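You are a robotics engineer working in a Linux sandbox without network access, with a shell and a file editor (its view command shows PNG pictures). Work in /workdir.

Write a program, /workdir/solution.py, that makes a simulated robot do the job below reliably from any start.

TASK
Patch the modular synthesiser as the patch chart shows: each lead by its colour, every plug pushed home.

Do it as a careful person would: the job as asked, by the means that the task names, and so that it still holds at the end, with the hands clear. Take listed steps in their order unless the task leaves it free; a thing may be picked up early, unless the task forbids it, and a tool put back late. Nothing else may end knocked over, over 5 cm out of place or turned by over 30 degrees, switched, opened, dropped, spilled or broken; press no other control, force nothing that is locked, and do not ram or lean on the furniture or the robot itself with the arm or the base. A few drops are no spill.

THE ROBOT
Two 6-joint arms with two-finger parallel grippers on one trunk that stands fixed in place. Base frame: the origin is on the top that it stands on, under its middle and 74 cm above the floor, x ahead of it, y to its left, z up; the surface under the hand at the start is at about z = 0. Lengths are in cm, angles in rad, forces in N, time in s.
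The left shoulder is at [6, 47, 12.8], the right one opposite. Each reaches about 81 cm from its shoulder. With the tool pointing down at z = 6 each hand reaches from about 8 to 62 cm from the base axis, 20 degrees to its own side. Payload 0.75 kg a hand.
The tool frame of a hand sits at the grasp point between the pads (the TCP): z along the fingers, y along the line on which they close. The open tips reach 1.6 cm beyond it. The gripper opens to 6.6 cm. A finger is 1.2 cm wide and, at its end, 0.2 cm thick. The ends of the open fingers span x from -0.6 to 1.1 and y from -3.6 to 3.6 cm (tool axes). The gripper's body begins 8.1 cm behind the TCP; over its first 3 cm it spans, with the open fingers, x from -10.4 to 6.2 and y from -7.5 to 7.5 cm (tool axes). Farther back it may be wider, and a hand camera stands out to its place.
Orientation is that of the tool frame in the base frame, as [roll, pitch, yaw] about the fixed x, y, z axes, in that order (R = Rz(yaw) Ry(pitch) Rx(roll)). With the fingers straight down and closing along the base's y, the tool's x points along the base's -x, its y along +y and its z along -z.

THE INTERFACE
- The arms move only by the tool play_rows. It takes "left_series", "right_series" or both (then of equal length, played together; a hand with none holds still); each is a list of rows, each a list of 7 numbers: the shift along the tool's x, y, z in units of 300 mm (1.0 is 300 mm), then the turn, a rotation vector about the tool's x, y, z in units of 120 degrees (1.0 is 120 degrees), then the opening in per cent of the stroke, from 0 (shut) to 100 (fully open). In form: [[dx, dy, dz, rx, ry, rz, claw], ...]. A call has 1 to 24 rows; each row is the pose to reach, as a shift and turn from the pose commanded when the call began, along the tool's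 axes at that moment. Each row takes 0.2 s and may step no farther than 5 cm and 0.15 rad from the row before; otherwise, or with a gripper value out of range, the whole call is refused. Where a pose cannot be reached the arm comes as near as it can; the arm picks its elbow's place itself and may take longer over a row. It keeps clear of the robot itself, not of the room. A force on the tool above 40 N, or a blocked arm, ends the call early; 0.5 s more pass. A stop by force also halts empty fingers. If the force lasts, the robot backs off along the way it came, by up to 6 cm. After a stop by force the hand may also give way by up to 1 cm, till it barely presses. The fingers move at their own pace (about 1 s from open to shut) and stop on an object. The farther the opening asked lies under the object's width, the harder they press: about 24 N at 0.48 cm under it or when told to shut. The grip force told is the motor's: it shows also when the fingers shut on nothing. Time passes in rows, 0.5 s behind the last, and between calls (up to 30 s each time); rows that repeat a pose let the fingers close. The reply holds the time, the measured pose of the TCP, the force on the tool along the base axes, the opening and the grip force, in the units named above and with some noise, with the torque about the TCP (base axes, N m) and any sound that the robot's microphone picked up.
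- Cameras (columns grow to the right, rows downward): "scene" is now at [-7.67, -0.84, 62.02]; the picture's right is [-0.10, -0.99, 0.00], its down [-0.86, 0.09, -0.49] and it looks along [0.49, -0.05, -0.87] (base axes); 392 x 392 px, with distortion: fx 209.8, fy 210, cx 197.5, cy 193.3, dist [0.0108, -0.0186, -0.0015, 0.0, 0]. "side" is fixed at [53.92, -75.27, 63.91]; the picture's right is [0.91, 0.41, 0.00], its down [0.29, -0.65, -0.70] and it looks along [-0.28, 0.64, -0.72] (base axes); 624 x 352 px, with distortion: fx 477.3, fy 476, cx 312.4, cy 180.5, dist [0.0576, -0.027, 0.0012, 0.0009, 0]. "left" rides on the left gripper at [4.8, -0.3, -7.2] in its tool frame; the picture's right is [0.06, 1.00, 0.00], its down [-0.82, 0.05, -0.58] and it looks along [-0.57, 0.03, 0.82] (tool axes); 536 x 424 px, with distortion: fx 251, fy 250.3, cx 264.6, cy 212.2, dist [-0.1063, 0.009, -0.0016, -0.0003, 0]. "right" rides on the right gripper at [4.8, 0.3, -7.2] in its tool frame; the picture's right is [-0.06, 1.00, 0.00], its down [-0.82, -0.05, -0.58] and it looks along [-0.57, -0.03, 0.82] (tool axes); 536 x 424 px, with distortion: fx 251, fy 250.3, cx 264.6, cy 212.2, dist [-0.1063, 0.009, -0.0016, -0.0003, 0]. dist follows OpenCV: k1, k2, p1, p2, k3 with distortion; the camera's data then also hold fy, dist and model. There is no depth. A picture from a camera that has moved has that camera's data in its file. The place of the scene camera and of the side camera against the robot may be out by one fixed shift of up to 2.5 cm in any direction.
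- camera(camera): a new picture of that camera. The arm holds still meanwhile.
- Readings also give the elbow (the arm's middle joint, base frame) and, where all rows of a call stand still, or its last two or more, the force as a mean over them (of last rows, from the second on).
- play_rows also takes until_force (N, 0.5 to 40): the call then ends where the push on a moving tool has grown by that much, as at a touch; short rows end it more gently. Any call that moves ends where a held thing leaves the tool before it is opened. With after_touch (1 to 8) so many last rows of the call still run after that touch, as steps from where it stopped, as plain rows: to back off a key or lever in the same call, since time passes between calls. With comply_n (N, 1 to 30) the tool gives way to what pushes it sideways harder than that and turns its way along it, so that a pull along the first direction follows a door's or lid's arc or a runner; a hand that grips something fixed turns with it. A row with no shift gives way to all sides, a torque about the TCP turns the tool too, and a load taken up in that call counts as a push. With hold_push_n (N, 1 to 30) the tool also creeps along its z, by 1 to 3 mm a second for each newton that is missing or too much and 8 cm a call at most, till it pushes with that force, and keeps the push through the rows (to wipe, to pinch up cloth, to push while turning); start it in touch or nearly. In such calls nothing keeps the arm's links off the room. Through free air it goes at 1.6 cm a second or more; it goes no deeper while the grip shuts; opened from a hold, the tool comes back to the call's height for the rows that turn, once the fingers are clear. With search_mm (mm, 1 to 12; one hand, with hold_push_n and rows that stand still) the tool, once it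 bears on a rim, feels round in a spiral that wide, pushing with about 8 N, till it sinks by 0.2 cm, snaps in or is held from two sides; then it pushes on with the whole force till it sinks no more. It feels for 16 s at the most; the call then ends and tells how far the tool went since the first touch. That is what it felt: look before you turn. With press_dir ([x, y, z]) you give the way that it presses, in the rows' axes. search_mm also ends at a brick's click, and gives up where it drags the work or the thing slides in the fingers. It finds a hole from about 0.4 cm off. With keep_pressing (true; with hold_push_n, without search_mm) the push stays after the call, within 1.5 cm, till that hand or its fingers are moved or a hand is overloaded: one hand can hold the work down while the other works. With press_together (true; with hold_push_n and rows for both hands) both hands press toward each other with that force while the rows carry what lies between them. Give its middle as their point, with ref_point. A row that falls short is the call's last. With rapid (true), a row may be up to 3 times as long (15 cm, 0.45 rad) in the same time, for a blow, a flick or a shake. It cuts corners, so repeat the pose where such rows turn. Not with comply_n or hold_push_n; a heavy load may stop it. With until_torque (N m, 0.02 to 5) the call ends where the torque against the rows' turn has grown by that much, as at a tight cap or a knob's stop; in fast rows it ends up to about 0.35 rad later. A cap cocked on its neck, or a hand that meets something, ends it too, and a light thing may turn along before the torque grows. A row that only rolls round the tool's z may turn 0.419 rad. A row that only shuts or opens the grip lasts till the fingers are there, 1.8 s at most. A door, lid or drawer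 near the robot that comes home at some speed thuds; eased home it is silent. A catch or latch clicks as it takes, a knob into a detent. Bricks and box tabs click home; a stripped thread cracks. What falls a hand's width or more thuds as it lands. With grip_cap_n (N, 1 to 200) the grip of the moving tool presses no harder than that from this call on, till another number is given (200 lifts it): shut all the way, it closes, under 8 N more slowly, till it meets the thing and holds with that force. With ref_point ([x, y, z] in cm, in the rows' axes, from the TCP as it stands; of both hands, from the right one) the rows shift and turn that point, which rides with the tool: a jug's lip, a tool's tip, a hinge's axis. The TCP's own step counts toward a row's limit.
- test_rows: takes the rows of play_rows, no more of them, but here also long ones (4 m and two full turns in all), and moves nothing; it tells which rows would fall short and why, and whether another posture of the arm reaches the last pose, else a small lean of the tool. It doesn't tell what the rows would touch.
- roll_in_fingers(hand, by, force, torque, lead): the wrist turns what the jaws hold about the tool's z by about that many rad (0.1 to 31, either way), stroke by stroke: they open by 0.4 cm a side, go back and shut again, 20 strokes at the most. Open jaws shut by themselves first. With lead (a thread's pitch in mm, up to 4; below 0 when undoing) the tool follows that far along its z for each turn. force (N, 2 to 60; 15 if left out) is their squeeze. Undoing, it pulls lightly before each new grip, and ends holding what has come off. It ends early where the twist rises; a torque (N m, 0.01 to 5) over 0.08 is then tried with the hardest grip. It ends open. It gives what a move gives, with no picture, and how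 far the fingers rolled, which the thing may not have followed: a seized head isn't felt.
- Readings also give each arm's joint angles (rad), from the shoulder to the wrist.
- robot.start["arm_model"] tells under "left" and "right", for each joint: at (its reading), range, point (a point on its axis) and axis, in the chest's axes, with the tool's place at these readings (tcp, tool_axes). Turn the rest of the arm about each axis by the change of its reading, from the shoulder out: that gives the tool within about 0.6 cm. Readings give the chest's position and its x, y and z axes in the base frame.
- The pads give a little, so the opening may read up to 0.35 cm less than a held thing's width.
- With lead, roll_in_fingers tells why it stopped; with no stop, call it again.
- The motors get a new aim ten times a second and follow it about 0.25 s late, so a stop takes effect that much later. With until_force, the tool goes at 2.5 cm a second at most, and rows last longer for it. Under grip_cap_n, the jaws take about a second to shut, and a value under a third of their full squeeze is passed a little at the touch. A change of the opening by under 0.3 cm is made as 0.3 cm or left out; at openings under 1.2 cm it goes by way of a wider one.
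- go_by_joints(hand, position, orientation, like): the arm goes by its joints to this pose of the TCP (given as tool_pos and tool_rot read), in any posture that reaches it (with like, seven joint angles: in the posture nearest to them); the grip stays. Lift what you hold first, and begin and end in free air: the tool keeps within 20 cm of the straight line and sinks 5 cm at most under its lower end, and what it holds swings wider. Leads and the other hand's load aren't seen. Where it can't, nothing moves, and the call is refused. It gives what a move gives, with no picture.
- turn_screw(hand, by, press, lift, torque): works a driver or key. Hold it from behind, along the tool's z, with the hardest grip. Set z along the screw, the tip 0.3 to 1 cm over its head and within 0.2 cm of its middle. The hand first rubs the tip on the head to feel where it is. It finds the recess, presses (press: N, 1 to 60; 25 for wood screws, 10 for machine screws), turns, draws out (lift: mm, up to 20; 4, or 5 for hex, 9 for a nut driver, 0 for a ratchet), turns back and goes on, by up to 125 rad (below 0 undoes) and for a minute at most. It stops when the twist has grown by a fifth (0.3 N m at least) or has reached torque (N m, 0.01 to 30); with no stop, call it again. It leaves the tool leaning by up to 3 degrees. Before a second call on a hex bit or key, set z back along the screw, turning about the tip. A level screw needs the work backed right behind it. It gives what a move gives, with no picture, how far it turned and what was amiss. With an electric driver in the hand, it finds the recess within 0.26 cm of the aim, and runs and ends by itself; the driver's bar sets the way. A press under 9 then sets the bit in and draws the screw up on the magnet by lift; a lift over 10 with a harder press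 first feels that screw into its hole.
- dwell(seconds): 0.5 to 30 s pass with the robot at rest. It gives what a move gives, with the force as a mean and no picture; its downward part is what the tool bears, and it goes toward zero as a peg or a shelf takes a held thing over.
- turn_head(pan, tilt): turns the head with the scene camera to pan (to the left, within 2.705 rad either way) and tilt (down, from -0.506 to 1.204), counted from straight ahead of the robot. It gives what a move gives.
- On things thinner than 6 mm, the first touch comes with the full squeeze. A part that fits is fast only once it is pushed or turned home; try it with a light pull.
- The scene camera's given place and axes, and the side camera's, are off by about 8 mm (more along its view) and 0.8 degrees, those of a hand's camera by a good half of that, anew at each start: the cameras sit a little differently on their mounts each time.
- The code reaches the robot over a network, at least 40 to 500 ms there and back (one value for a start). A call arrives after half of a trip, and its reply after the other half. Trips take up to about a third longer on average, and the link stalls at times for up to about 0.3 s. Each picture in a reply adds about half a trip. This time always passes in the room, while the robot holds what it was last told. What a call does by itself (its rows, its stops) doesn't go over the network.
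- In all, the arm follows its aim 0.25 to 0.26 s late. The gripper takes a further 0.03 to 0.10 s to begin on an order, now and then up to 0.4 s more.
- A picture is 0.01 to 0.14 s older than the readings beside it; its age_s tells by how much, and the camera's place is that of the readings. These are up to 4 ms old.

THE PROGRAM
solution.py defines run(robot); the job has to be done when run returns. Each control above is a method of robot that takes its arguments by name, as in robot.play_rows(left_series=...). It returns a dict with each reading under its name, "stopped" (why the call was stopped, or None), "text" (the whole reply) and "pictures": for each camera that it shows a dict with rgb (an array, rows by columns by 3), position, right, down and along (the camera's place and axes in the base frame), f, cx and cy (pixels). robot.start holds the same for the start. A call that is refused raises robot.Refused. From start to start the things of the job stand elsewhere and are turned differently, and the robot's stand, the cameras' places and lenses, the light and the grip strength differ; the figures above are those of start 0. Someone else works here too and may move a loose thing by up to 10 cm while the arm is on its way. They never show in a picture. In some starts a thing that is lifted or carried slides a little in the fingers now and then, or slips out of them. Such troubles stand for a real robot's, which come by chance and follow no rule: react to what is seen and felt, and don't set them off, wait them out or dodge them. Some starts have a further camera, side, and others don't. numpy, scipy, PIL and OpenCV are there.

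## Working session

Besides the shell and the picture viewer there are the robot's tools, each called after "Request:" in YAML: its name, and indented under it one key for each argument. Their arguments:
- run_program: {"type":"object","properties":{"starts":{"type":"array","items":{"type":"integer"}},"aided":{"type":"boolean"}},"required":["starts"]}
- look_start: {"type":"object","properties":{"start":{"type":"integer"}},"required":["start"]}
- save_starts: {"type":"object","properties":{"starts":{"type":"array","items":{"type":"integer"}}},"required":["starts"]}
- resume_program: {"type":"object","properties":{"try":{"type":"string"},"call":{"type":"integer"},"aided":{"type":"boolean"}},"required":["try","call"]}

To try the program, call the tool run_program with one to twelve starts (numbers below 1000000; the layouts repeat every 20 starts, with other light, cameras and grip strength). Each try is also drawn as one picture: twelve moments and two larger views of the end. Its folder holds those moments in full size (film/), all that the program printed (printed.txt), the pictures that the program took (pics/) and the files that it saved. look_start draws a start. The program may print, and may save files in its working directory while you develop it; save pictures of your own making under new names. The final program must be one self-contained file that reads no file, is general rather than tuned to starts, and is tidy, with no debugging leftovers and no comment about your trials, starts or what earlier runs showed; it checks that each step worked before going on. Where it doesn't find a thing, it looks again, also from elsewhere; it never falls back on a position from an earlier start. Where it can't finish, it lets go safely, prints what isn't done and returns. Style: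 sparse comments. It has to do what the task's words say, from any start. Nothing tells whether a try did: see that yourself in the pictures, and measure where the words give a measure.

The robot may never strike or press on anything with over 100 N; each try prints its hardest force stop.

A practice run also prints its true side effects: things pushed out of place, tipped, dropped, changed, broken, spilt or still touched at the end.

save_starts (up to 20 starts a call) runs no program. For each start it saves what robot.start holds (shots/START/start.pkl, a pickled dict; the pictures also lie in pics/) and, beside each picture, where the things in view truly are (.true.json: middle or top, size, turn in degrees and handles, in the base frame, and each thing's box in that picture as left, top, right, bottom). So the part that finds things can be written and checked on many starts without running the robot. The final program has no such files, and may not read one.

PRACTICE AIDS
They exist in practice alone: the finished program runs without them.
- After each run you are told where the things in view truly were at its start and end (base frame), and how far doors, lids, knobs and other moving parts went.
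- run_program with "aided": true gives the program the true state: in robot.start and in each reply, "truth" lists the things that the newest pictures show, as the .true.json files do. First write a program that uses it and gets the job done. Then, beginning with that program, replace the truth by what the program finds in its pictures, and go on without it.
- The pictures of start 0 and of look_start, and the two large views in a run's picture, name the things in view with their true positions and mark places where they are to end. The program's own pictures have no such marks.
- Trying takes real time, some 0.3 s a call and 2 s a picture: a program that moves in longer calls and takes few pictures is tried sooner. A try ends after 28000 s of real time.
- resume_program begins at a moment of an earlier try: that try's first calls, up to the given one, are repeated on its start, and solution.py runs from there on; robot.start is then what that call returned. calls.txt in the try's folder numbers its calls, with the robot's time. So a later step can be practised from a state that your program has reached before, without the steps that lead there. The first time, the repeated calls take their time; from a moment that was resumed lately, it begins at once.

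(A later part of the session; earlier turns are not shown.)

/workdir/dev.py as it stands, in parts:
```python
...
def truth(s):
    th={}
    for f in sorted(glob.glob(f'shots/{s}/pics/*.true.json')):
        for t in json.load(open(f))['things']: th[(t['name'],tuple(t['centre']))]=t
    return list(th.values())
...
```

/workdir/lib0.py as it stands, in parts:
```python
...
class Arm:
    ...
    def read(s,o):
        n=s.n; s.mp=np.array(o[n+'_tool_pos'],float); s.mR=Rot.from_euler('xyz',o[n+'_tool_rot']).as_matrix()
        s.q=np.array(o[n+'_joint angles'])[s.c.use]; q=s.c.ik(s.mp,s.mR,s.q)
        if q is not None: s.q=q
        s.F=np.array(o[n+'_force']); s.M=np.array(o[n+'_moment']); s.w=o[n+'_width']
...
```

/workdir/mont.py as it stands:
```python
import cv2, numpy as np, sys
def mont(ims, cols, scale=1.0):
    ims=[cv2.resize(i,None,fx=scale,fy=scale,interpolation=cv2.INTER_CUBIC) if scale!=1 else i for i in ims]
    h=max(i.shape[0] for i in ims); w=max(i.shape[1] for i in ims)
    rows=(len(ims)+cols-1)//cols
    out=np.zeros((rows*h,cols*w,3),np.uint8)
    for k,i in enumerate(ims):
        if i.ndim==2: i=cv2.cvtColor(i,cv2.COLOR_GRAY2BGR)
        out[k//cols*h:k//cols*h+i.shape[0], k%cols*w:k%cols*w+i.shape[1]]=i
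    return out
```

View /workdir/v/a.png

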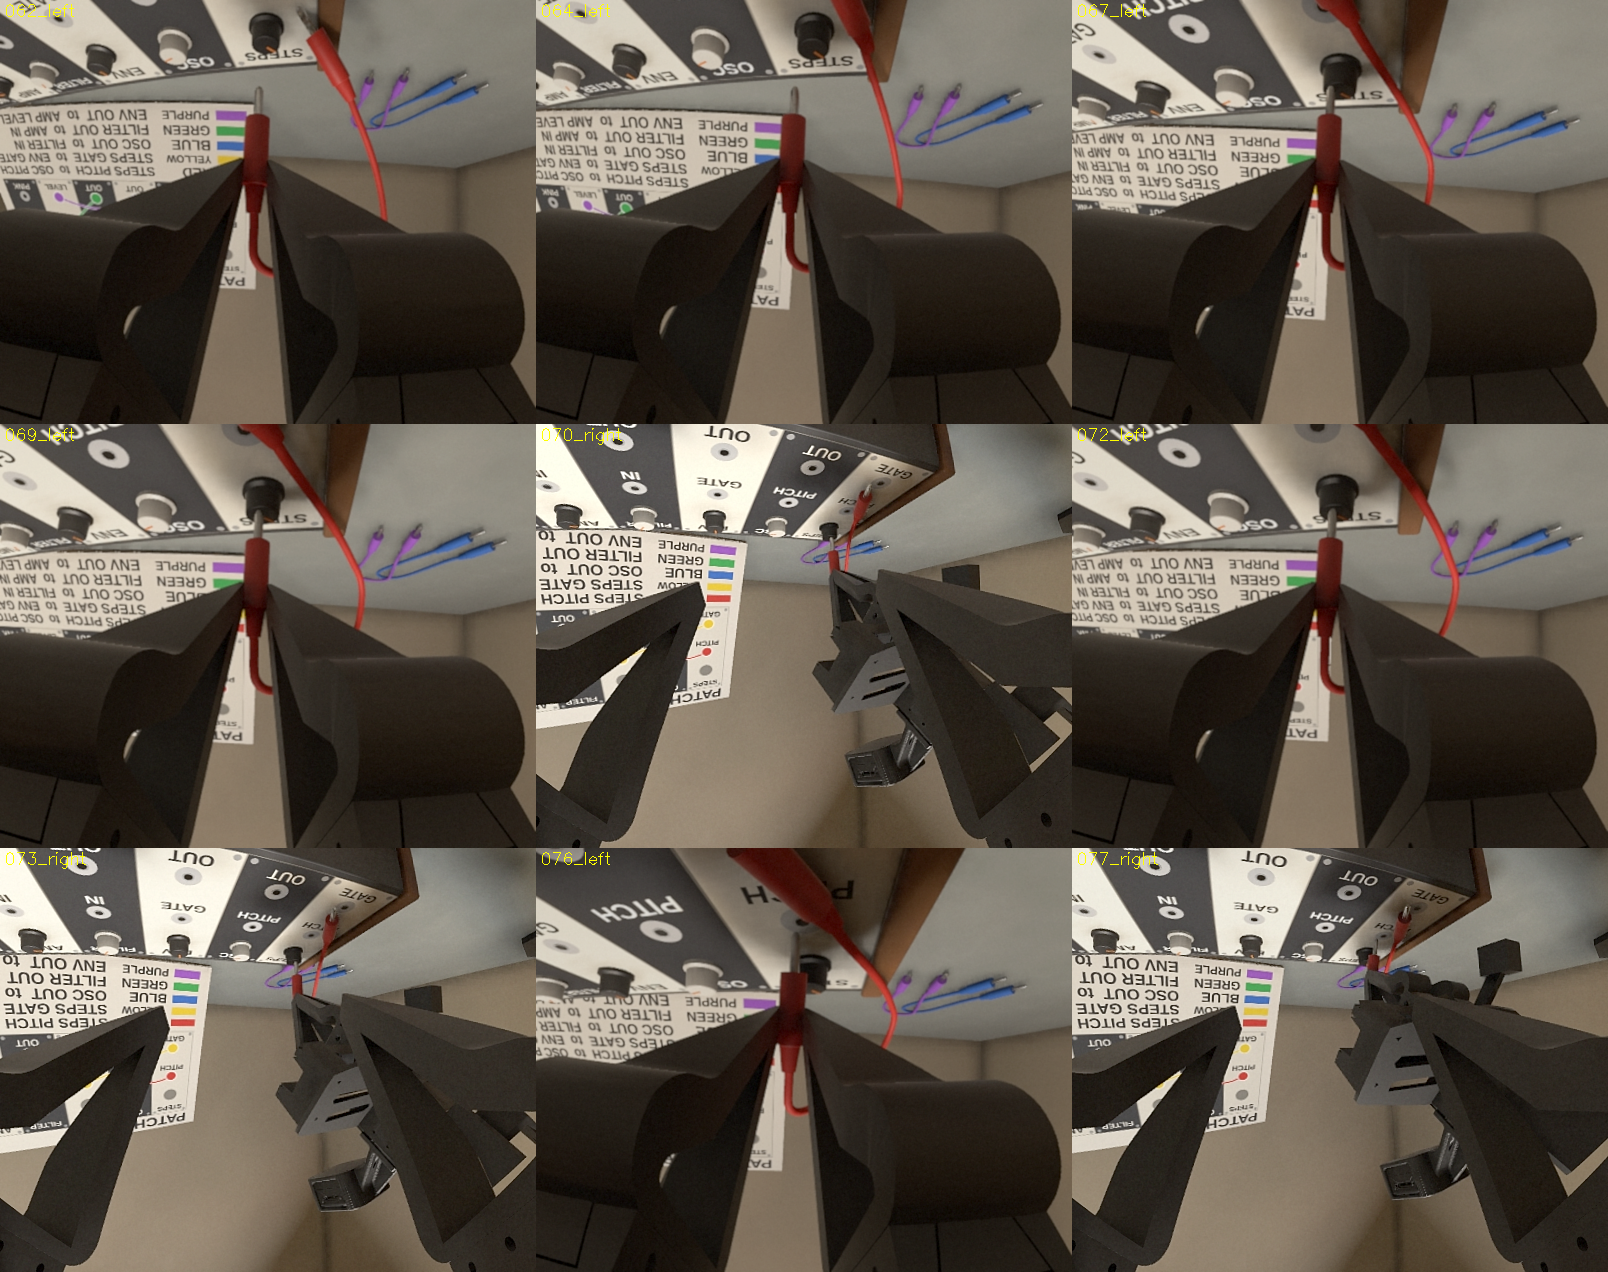

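```bash
cd /workdir; cat > colstat.py <<'E'
from dev import *
import collections
np.set_printoptions(precision=2,suppress=True,linewidth=200)
S=collections.defaultdict(list); N=collections.defaultdict(list)
for s in range(20):
    st=pickle.load(open(f'shots/{s}/start.pkl','rb'))
    for c,p in st['pictures'].items():
        if c=='side': continue
        g=np.log(p['rgb'].astype('f4')+12); ch=np.dstack([g[...,0]-g[...,1],g[...,2]-g[...,1]])
        br=p['rgb'].mean(2)>60; n=np.median(ch[br],0); N[c].append(np.r_[n,np.median(p['rgb'].mean(2)[br])])
        for t in json.load(open(f'shots/{s}/pics/000_{c}.true.json'))['things']:
            if 'plug' in t['name'] and 'box' in t:
                l,u,r,b=t['box']; v=ch[max(u,0):b+1,max(l,0):r+1].reshape(-1,2)-n
                if len(v)<20: continue
                m=np.linalg.norm(v,axis=1); k=np.argsort(-m)[:max(3,len(m)//8)]; x=v[k].mean(0)
                S[(c=='scene',t['name'])].append(np.r_[np.degrees(np.arctan2(x[1],x[0])),np.linalg.norm(x),p['rgb'][max(u,0):b+1,max(l,0):r+1].reshape(-1,3)[k].mean(0)])
for k in sorted(S): a=np.array(S[k]); print(k,len(a),np.percentile(a[:,0],[5,50,95]),np.percentile(a[:,1],[5,50,95]),np.median(a[:,2:],0))
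for k in N: print(k,np.min(N[k],0),np.median(N[k],0),np.max(N[k],0))
for s in (17,18): print([t for t in truth(s) if 'chart' in t['name']])
ims=[]
for s in (1,7,12,16,17,19):
    for c in ('left','right'): ims.append(cv2.imread(f'shots/{s}/pics/000_{c}.png'))
cv2.imwrite('v/a.png',mont(ims,4,.85))
E
python3 colstat.py
```

```text
(False, 'blue plug') 46 [120.51 125.73 129.39] [0.61 0.77 0.84] [ 38.24  63.59 107.19]
(False, 'green plug') 46 [-144.97 -143.65   -8.22] [0.09 0.93 1.08] [ 48.81 102.06  50.65]
(False, 'purple plug') 61 [56.78 58.71 60.71] [0.8  1.   1.04] [ 86.76  44.78 104.67]
(False, 'red plug') 35 [-30.91  -4.57   9.94] [0.15 0.98 1.17] [148.13  49.95  37.92]
(False, 'yellow plug') 21 [-94.4  -81.31 -56.45] [0.14 0.93 1.14] [151.16 130.84  45.82]
(True, 'blue plug') 22 [117.7  122.19 125.21] [0.48 0.63 0.71] [43.51 58.33 88.6 ]
(True, 'green plug') 23 [-151.63 -146.09 -144.62] [0.58 0.71 0.79] [54.17 97.25 50.89]
(True, 'purple plug') 4 [60.93 62.36 64.13] [0.65 0.72 0.73] [81.59 52.58 94.15]
(True, 'red plug') 39 [-4.74 -2.02  3.71] [0.61 0.79 0.93] [145.69  57.91  46.89]
(True, 'yellow plug') 36 [-85.31 -80.71 -78.81] [0.49 0.63 0.73] [185.91 152.14  61.82]
scene [ 0.03 -0.23 79.67] [ 0.08 -0.17 92.5 ] [  0.14  -0.13 118.  ]
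right [ -0.04  -0.16 104.67] [  0.05  -0.12 119.  ] [  0.11  -0.06 140.33]
left [-0.01 -0.17 81.  ] [ 0.06 -0.14 95.83] [  0.1   -0.07 126.  ]
[{'name': 'patch chart', 'centre': [58.2, -10.6, 13.3], 'size': [42.0, 19.3, 26.5], 'yaw': -100.0, 'tilt': 0, 'foot_top_z': [0.0, 26.5], 'box': [227, -1, 441, 96]}]
[{'name': 'patch chart', 'centre': [61.0, -13.3, 13.3], 'size': [42.0, 19.3, 26.5], 'yaw': -93.0, 'tilt': 0, 'foot_top_z': [0.0, 26.5], 'box': [396, 19, 628, 281]}]
```

View /workdir/v/a.png

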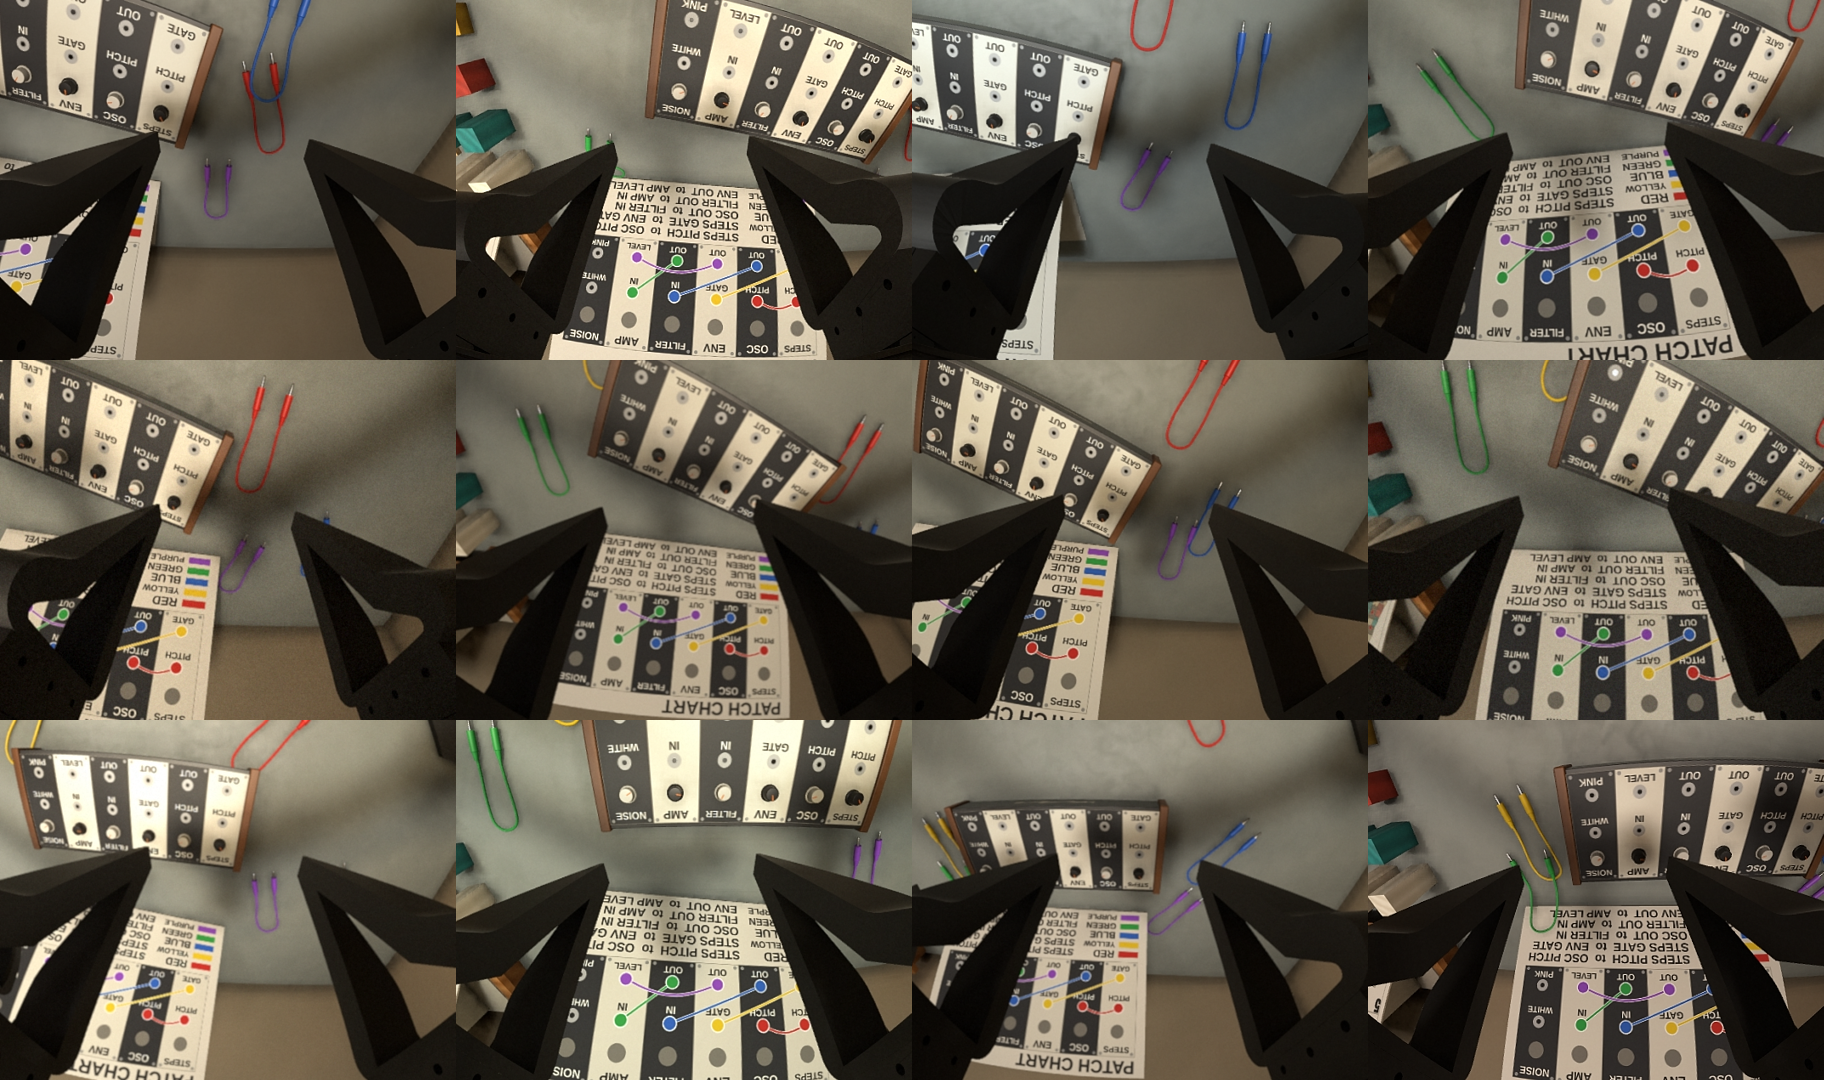

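```bash
cd /workdir; python3 -c "
from mont import *
ims=[]
for f in ('runs/002_start0/pics/043_right','runs/003_start0/pics/057_right','shots/1/pics/000_left','shots/7/pics/000_left'):
    i=cv2.imread(f+'.png')[130:260,100:430]; ims.append(cv2.resize((255*(i/255.)**.6).astype('uint8'),None,fx=3,fy=3,interpolation=cv2.INTER_CUBIC))
for f in ('runs/003_start0/pics/059_side','shots/5/pics/000_side'):
    i=cv2.imread(f+'.png'); ims.append(cv2.resize((255*(i/255.)**.6).astype('uint8'),None,fx=1.1,fy=1.1,interpolation=cv2.INTER_CUBIC))
cv2.imwrite('v/a.png',mont(ims,2))"
```

```text
(no output)
```

View /workdir/v/a.png

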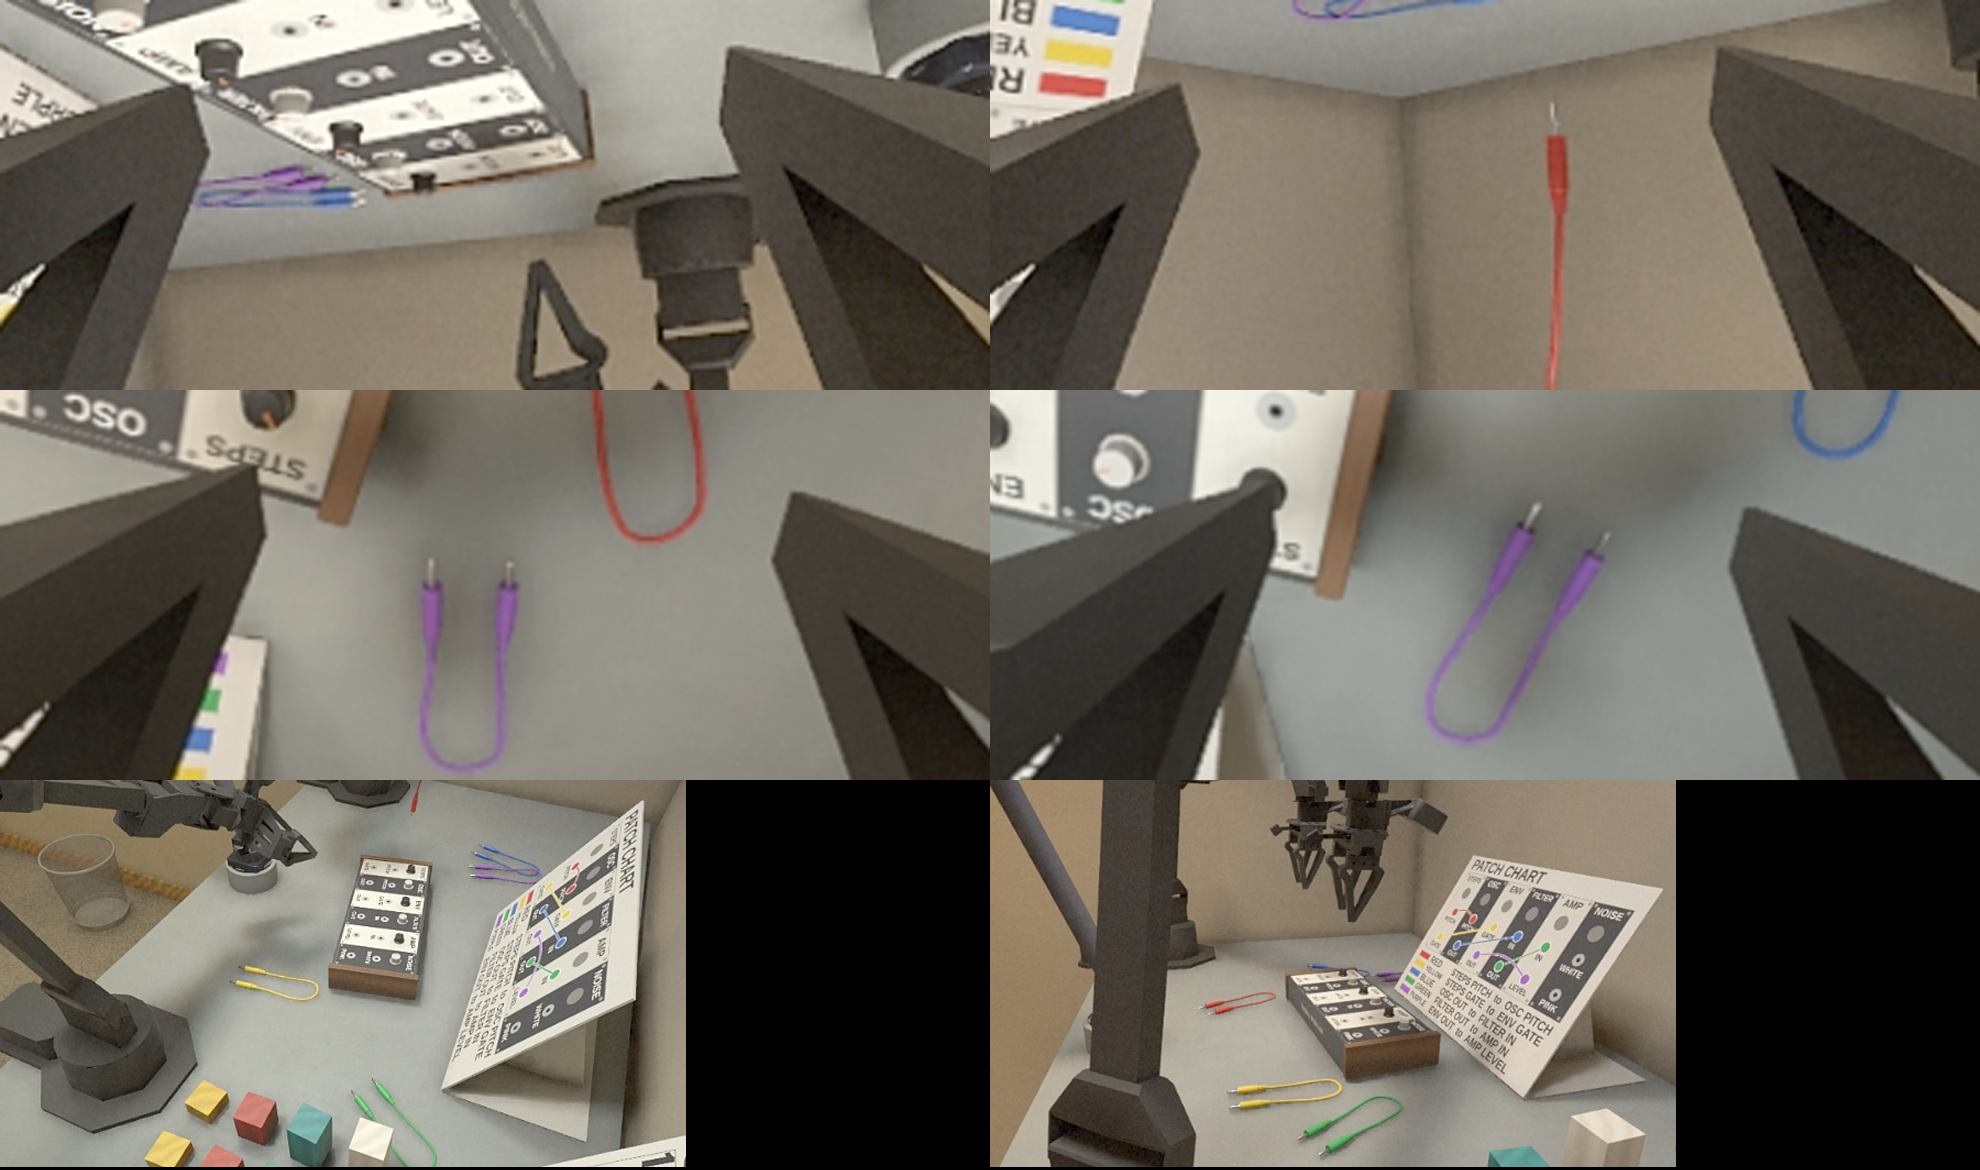

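```bash
cd /workdir; cat > s0_math.py <<'E'
"""Patches the modular synthesiser as its chart shows.

One hand lifts a lead by a plug, each hand takes a plug as it hangs tip down, and the
two hand cameras guide the plugs into their jacks.  Lengths in cm; headings in degrees.
"""
import cv2
import numpy as np
from scipy.spatial.transform import Rotation

UP = np.array([0.0, 0.0, 1.0])


class Setback(Exception):
    """A step did not work."""


def unit(v):
    return v / (np.linalg.norm(v, axis=-1, keepdims=True) + 1e-12)


def turn(rotvec):
    return Rotation.from_rotvec(rotvec).as_matrix()


def turn_of(R):
    return Rotation.from_matrix(R).as_rotvec()


def turn_onto(a, b):
    w = np.cross(a, b)
    return turn(unit(w) * np.arctan2(np.linalg.norm(w), a @ b))


def yawed(degrees):
    return turn(np.radians(degrees)[..., None] * UP)


def toward(heading):
    return yawed(heading)[..., 0]


def heading_of(v):
    return np.degrees(np.arctan2(v[1], v[0]))


def degrees_between(a, b):
    return np.degrees(np.arccos(np.clip(unit(a) @ unit(b), -1, 1)))


def tool_axes(heading, lean):
    """Fingers leaning from straight down toward the heading, the camera behind them."""
    h, t = toward(heading), np.radians(lean)
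    z, x = np.sin(t) * h - np.cos(t) * UP, -np.cos(t) * h - np.sin(t) * UP
    return np.c_[x, np.cross(z, x), z]


class Pose:
    def __init__(self, p, R):
        self.p, self.R = np.array(p, float), np.array(R, float)

    def __matmul__(self, other):
        if isinstance(other, Pose):
            return Pose(self @ other.p, self.R @ other.R)
        return np.asarray(other) @ self.R.T + self.p

    def inv(self):
        return Pose(-self.R.T @ self.p, self.R.T)

    def moved(self, shift):
        return Pose(self.p + shift, self.R)

    def blend(self, other, k):
        return Pose(self.p + k * (other.p - self.p), self.R @ turn(k * turn_of(self.R.T @ other.R)))

    def gap(self, other):
        return np.linalg.norm(other.p - self.p), np.linalg.norm(turn_of(self.R.T @ other.R))


E
cat > s1_vision.py <<'E'
# ---------------------------------------------------------------- pictures

HUES = {'red': -3, 'yellow': -81, 'blue': 125, 'green': -144, 'purple': 59}


def sample(img, px, outside=np.nan):
    flat = np.clip(px, -99, 9999).reshape(-1, 2).astype('f4')
    n = len(flat)
    flat = np.r_[flat, np.zeros((-n % 1024, 2), 'f4')].reshape(-1, 1024, 2)
    out = cv2.remap(img, flat, None, cv2.INTER_LINEAR, borderMode=cv2.BORDER_CONSTANT, borderValue=(outside,) * 4)
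    return out.reshape((-1,) + img.shape[2:])[:n].reshape(px.shape[:-1] + img.shape[2:])


class Picture:
    def __init__(self, data):
        self.data = data
        axes = np.c_[data['right'], data['down'], data['along']]
        self.pose = Pose(data['position'], Rotation.from_matrix(axes).as_matrix())
        self.rgb = cv2.GaussianBlur(data['rgb'].astype('f4'), (0, 0), 0.7)
        self.log = np.log(self.rgb * np.float32([0.94, 1, 1.14]) + 12)
        self.chroma = cv2.GaussianBlur(self.log[..., [0, 2]] - self.log[..., [1]], (0, 0), 0.6)
        self.vivid = np.linalg.norm(self.chroma, axis=2)
        self.grey = np.log(self.rgb.mean(2) + 25)
        self.plain = self.grey.copy()
        self.plain[cv2.dilate((self.vivid > 0.45).astype('u1'), np.ones((5, 5))) > 0] = np.nan
        self.masks = {}

    def pixels(self, X):
        """Pixels of points that are given in the camera's own frame."""
        d = self.data
        z = np.maximum(X[..., 2], 1e-3)
        x, y = X[..., 0] / z, X[..., 1] / z
        r2 = np.minimum(x * x + y * y, 3.0)
        k1, k2, p1, p2, k3 = d['dist']
        f = 1 + r2 * (k1 + r2 * (k2 + r2 * k3))
        return np.stack([(x * f + 2 * p1 * x * y + p2 * (r2 + 2 * x * x)) * d['f'] + d['cx'],
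                         (y * f + p1 * (r2 + 2 * y * y) + 2 * p2 * x * y) * d['fy'] + d['cy']], -1)

    def project(self, X, eye):
        return self.pixels((X - eye.p) @ eye.R)

    def mask(self, colour):
        """How much each pixel looks like the colour, 0 to 1."""
        if colour not in self.masks:
            hue = np.degrees(np.arctan2(self.chroma[..., 1], self.chroma[..., 0]))
            off = np.abs((hue - HUES[colour] + 180) % 360 - 180)
            need = 0.2 + 0.2 * np.clip(self.rgb.max(2) / 90, 0, 1) * (0.7 if colour == 'blue' else 1)
            self.masks[colour] = (np.clip((self.vivid - need) / 0.2 + 0.5, 0, 1) * np.clip((27 - off) / 10, 0, 1)).astype('f4')
        return self.masks[colour]


def strongest(rise, steps):
    """Place and height of the peak in each row, with a slight liking for the middle."""
    i = np.clip(np.argmax(rise * (1 - 0.4 * (steps / steps[-1]) ** 2), 1), 1, len(steps) - 2)
    a, b, c = (rise[np.arange(len(i)), i + d] for d in (-1, 0, 1))
    return steps[i] + 0.5 * np.clip(0.5 * (c - a) / np.maximum(2 * b - a - c, 1e-6), -1, 1), b


def robust_step(J, off, weight, x, sigma, reach):
    d = np.zeros(len(x))
    for scale in (reach / 2, reach / 3, reach / 4, reach / 4):
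        w = weight / (1 + ((off - J @ d) / scale) ** 2) ** 2
        d = np.linalg.solve(J.T @ (J * w[:, None]) + np.diag(sigma ** -2.0), J.T @ (w * off) - x / sigma ** 2)
    return d


def narrow_down(score, sigma, rounds, count):
    """Cross-entropy search around zero; score(xs, k) rates the samples of round k."""
    rng = np.random.default_rng(0)
    x, cov = np.zeros(len(sigma)), np.diag(sigma ** 2)
    for k in range(rounds):
        xs = rng.multivariate_normal(x, cov, count * (1 if k else 3))
        best = xs[np.argsort(0.5 * ((xs / sigma) ** 2).sum(1) - score(xs, k))[:35]]
        x, cov = best[:12].mean(0), np.cov(best.T) * 1.3
    return x


# ---------------------------------------------------------------- rigid things, by their edges

class Outline:
    """Edge points, their normals toward the lighter side, their tangents and their room to both sides."""

    def __init__(self, rows):
        self.P, self.N, self.T, self.room = (np.array(c, float) for c in zip(*rows))

    @staticmethod
    def line(a, b, normal, room, step):
        a, b = np.array(a, float), np.array(b, float)
        n = max(2, int(np.linalg.norm(b - a) / step))
        return [(a + (b - a) * k, normal, unit(b - a), room) for k in (np.arange(n) + 0.5) / n]

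    @staticmethod
    def circle(u, v, r, sign, room, n):
        return [(np.array([u, v, 0]) + r * d, -sign * d, np.cross(UP, d), room) for d in toward(np.arange(n) * 360 / n)]

    def contrast(self, pic, seen, width, every=2):
        use = np.nonzero(self.room >= 0.3)[0][::every]
        step = self.N[use] * np.minimum(self.room[use], width)[:, None]
        d = sample(pic.plain, seen(self.P[use] + step)) - sample(pic.plain, seen(self.P[use] - step))
        return np.nansum(np.clip(d, -0.5, 0.5), -1)

    def fit(self, pic, eye, shift, swing, depth=10):
        """The camera's pose in the thing's frame, the count of edge points met, and their share."""
        pivot = eye @ [0, 0, depth]
        sigma = np.array([shift] * 3 + [swing] * 3)

        def pose(x):
            Q = turn(x[..., 3:])
            return pivot + x[..., :3] + Q @ (eye.p - pivot), Q @ eye.R

        def seen(x, P):
            p, R = pose(x)
            return pic.pixels((P - p[..., None, :]) @ R)

        x = narrow_down(lambda xs, k: self.contrast(pic, lambda P: seen(xs, P), 1.2 * 0.6 ** k), sigma, 5, 600)
        for reach in (7, 5, 3, 2, 2, 1.5):
            px = seen(x, self.P)
            n = unit(seen(x, self.P + 0.02 * self.T) - px)[:, ::-1] * [1, -1]
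            room = ((seen(x, self.P + self.N * self.room[:, None]) - px) * n).sum(1)
            n *= np.sign(room)[:, None]
            s = np.arange(-reach - 1, reach + 1.1, 0.5)
            profile = sample(pic.plain, px[:, None] + s[None, :, None] * n[:, None])
            rise = profile[:, 4:] - profile[:, :-4]
            shown = np.isfinite(rise).all(1) & (np.abs(room) > 1.2)
            off, height = strongest(np.nan_to_num(rise), s[2:-2])
            weight = shown * np.clip(height / 0.25, 0, 1) ** 2 * (height > 0.04)
            J = np.stack([((seen(x + e, self.P) - px) * n).sum(1) for e in np.eye(6) * 1e-4], 1) * 1e4
            d = robust_step(J, off, weight, x, sigma, reach)
            x = x + d
        met = int(((weight > 0.1) & (np.abs(off - J @ d) < 0.8)).sum())
        return Pose(*pose(x)), met, met / max(shown.sum(), 1)


MODULES, PITCH, JACK_ROWS, PANEL_HEIGHT = 6, 5.08, (0.1, -4.1), 4.8


def jack_point(jack):
    return np.array([(jack[0] - 2.5) * PITCH, JACK_ROWS[jack[1]], 0.0])


def panel_outline():
    rows = []
    for i in range(MODULES):
        u, sign = (i - 2.5) * PITCH, (1 if i % 2 else -1)
        if i < MODULES - 1:
            rows += Outline.line([u + PITCH / 2, -6.3, 0], [u + PITCH / 2, 6.3, 0], [sign, 0, 0], 1.2, 0.4)
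        for v in (-6.4, 6.4) if sign < 0 else ():
            rows += Outline.line([u - 1.9, v, 0], [u + 1.9, v, 0], [0, -np.sign(v), 0], 0.8, 0.25)
        for v in JACK_ROWS:
            rows += Outline.circle(u, v, 0.7, sign, 0.35, 20) + Outline.circle(u, v, 0.23, -1, 0.15, 8)
        for du in (-2.1, 2.1):
            rows += Outline.circle(u + du, 6.03, 0.21, sign, 0.12, 6) + Outline.circle(u + du, -6.03, 0.21, sign, 0.12, 6)
    return Outline(rows)


def finger_outline(width):
    rows = []
    for s in (-1, 1):
        y = s * width / 2
        rows += Outline.line([0.6, y, 1.6], [-0.6, y, 1.6], [0, -s, 0.5], 0.6, 0.05)
        rows += Outline.line([-0.6, y, 1.6], BACK + [0, y, 0], [-1, -s, 0], 0.6, 0.12)
        rows += Outline.line(RIDGE[0] * [1, s, 1] + [0, y, 0], RIDGE[1] * [1, s, 1] + [0, y, 0], [1, 0, 1], 0.6, 0.1)
    return Outline(rows)


BACK, RIDGE = np.array([-1.6, 0, -1.4]), np.array([[0.6, 0.2, 1.6], [1.3, 1.2, -0.4]])
PANEL = panel_outline()

E
cat > dev2.py <<'E'
import json,pickle,glob,time,sys,os
from mont import mont
for _f in sorted(glob.glob('s[0-9]_*.py')): exec(compile(open(_f).read(),_f,'exec'))
np.set_printoptions(precision=3,suppress=True,linewidth=200)
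def load(path):
    j=json.load(open(path.replace('.png','.json')))
    j={k:(np.array(v,float) if isinstance(v,list) else v) for k,v in j.items()}
    j['rgb']=cv2.imread(path)[:,:,::-1].copy()
    return Picture(j)
def start(s): return pickle.load(open(f'shots/{s}/start.pkl','rb'))
def truth(s):
    th={}
    for f in sorted(glob.glob(f'shots/{s}/pics/*.true.json')):
        for t in json.load(open(f))['things']: th[(t['name'],tuple(t['centre']))]=t
    return list(th.values())
def toolpose(o,n): return Pose(o[n+'_tool_pos'],Rotation.from_euler('xyz',o[n+'_tool_rot']).as_matrix())
def canvas(pic,sc=1.5,gamma=.75):
    im=cv2.resize(pic.data['rgb'][:,:,::-1],None,fx=sc,fy=sc,interpolation=cv2.INTER_CUBIC); return (255*(im/255.)**gamma).astype('uint8')
def dots(im,px,sc,c=(0,255,0),r=1):
    for x in np.reshape(px,(-1,2)): cv2.circle(im,tuple(int(v) for v in np.clip(((x+.5)*sc-.5)*8,-9e4,9e4).round()),int(r*8),c,-1,cv2.LINE_AA,3)
E
cat > t1.py <<'E'
exec(open('dev2.py').read())
from scipy.optimize import least_squares
st=start(0); pic=Picture(st['pictures']['right']); eye0=toolpose(st,'right').inv()@pic.pose
obs={'A':[(164,158),(343,145)],'B':[(169.3,180.7),(340.3,168.7)]}
def res(x):
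    e=Pose(eye0.p+x[:3],turn(x[3:6])@eye0.R); r=[]
    for s,k in ((-1,0),(1,1)):
        r+=list(pic.project(np.array([x[6],s*3.3,1.6+x[7]]),e)-obs['A'][k])+list(pic.project(np.array([-.6,s*3.3,1.6]),e)-obs['B'][k])
        for P,Q,px in (([-.6,s*3.3,1.6],[x[8],s*3.3,-1.4],[(143.3,260),(370,260)][k]),([x[6],s*3.5,1.6+x[7]],[x[9],s*(3.3+x[10]),-.4],[(100,186),(430,172.7)][k])):
            c=pic.project(np.linspace(0,2.5,400)[:,None]*(np.array(Q)-P)+P,e); r.append(np.linalg.norm(c-px,axis=1).min())
    return np.r_[r,x[3:6]/.01,x[7]*3,(x[9]-1.3)*.3]
s=least_squares(res,np.r_[np.zeros(6),.6,0,-1.6,1.3,1.2]); print(eye0.p,s.x,s.fun)
E
python3 t1.py
```

```text
[ 4.84   0.287 -7.246] [-1.209  0.435  0.23   0.     0.     0.014  0.311  0.062 -1.37   0.542  1.001] [-0.43   0.149  0.41  -0.269  0.465  0.915 -0.626  0.193  0.3    0.13   0.533  0.606  0.005  0.041  1.372  0.186 -0.228]
```

```bash
cd /workdir; python3 - <<'E'
s=open('s1_vision.py').read()
a=s.index('def finger_outline'); b=s.index('PANEL = panel_outline')
s=s[:a]+'''def finger_outline(width):
    rows = []
    for side in (-1, 1):
        front, back, up_back, ridge, up_ridge = (FINGER + [0, width / 2, 0]) * [1, side, 1]
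        rows += Outline.line(front, back, [0, -side, 0.5], 0.6, 0.05)
        rows += Outline.line(back, up_back, [-1, -side, 0], 0.6, 0.12)
        rows += Outline.line(ridge, up_ridge, [1, 0, 1], 0.6, 0.1)
    return Outline(rows)


FINGER = np.array([[0.81, 0, 1.66], [-0.1, 0, 1.6], [-0.87, 0, -1.4], [0.81, 0.2, 1.66], [1.04, 1.0, -0.4]])
'''+s[b:]
open('s1_vision.py','w').write(s)
E
cat > t1.py <<'E'
exec(open('dev2.py').read())
ims=[];D={'left':[],'right':[]}
for s in range(20):
  st=start(s)
  for h in ('left','right'):
    pic=Picture(st['pictures'][h]); eye0=toolpose(st,h).inv()@pic.pose; F=finger_outline(6.6)
    e,n,fr=F.fit(pic,eye0,.55,.008); print(s,h,n,round(fr,2),e.p-eye0.p,np.degrees(turn_of(e.R@eye0.R.T)).round(1))
    if fr>.6: D[h].append(e.p-eye0.p)
    if s in (0,1,7,12):
        im=canvas(pic,3); dots(im,pic.project(F.P,e),3); ims.append(im[390:780,300:1260])
for h in D: print(h,np.mean(D[h],0),np.std(D[h],0))
cv2.imwrite('v/a.png',mont(ims,2))
E
python3 t1.py
```

```text
0 left 53 0.55 [-0.44   0.37   0.384] [-0.1  0.1  0.1]
0 right 74 0.59 [-0.769  0.382  0.222] [-0.2  0.   0.3]
1 left 68 0.56 [-0.417 -0.322  0.263] [-0.  0. -0.]
1 right 64 0.59 [ 0.265 -0.03  -0.701] [ 0.1  0.1 -0.1]
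2 left 51 0.52 [ 0.001 -0.077 -0.736] [0.  0.1 0. ]
2 right 60 0.51 [-0.12   0.105  0.155] [-0.   0.1  0.1]
3 left 29 0.24 [-0.004 -0.208  0.439] [-0.1 -0.   0.1]
3 right 75 0.58 [ 0.198 -0.389 -0.212] [ 0.1  0.  -0.1]
4 left 70 0.58 [-0.66  -0.106  0.252] [ 0.1  0.  -0.2]
4 right 71 0.57 [ 0.052 -0.077  0.052] [-0.2  0.   0.2]
5 left 55 0.49 [ 0.123 -0.378  0.43 ] [-0.   0.1  0. ]
5 right 73 0.56 [0.034 0.241 0.336] [ 0.2  0.  -0.2]
6 left 46 0.47 [-0.231 -0.007  0.114] [-0.1  0.   0.1]
6 right 71 0.61 [ 0.04  -0.515  0.403] [ 0.  0. -0.]
7 left 76 0.58 [ 0.183 -0.317 -0.701] [-0.   0.1  0.1]
7 right 71 0.71 [-0.739  0.264  0.637] [ 0.2 -0.  -0.2]
8 left 45 0.35 [-0.413  0.393  0.541] [-0.2 -0.   0.2]
8 right 74 0.57 [ 0.292 -0.109 -0.253] [-0.   0.1  0. ]
9 left 58 0.45 [-0.408 -0.009  0.263] [-0.4 -0.   0.6]
9 right 65 0.54 [-0.308  0.033  0.993] [-0.1  0.   0.1]
10 left 23 0.23 [-0.127  0.196  0.925] [-0.   0.   0.1]
10 right 66 0.51 [-0.228 -0.317  1.026] [ 0.1  0.  -0.1]
11 left 63 0.5 [ 0.209 -0.064 -0.23 ] [-0.3  0.1  0.4]
11 right 36 0.28 [-0.218  0.804  0.207] [-0. -0.  0.]
12 left 66 0.55 [ 0.516 -0.105 -0.367] [ 0.1  0.  -0.1]
12 right 66 0.55 [-0.145  0.009  0.584] [ 0.1  0.  -0.1]
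13 left 74 0.57 [-0.443 -0.285  1.067] [ 0.  0. -0.]
13 right 67 0.54 [-0.135 -0.144  0.859] [-0.1  0.   0.2]
14 left 40 0.34 [-0.51  -0.148  0.12 ] [-0.1 -0.   0. ]
14 right 70 0.54 [-0.04  -0.059 -0.007] [-0.1  0.   0.1]
15 left 59 0.53 [ 0.241  0.04  -0.262] [-0.1  0.   0.1]
15 right 73 0.65 [ 0.406 -0.224 -0.179] [ 0.1  0.  -0.1]
16 left 57 0.53 [-0.261 -0.051  0.255] [-0.1  0.1  0. ]
16 right 71 0.55 [-0.632 -0.073  0.225] [-0.   0.1  0. ]
17 left 69 0.53 [-0.545 -0.004  0.412] [ 0.   0.  -0.1]
17 right 69 0.53 [-0.344  0.022  0.45 ] [-0.1  0.   0.1]
18 left 29 0.23 [ 0.161 -0.747  0.385] [-0.  0.  0.]
18 right 42 0.45 [ 0.101 -0.028 -0.7  ] [-0.1 -0.   0. ]
19 left 69 0.54 [-0.071  0.424 -0.183] [-0.1  0.   0.3]
19 right 50 0.47 [-0.019 -0.072  0.266] [ 0.1  0.  -0.1]
left nan nan
right [-0.097 -0.158  0.287] [0.478 0.322 0.343]
numpy/_core/fromnumeric.py:3860: RuntimeWarning: Mean of empty slice.
  return _methods._mean(a, axis=axis, dtype=dtype,
numpy/_core/_methods.py:144: RuntimeWarning: invalid value encountered in scalar divide
  ret = ret.dtype.type(ret / rcount)
numpy/_core/_methods.py:222: RuntimeWarning: Degrees of freedom <= 0 for slice
  ret = _var(a, axis=axis, dtype=dtype, out=out, ddof=ddof,
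numpy/_core/_methods.py:180: RuntimeWarning: invalid value encountered in divide
  arrmean = um.true_divide(arrmean, div, out=arrmean,
numpy/_core/_methods.py:214: RuntimeWarning: invalid value encountered in scalar divide
  ret = ret.dtype.type(ret / rcount)
```

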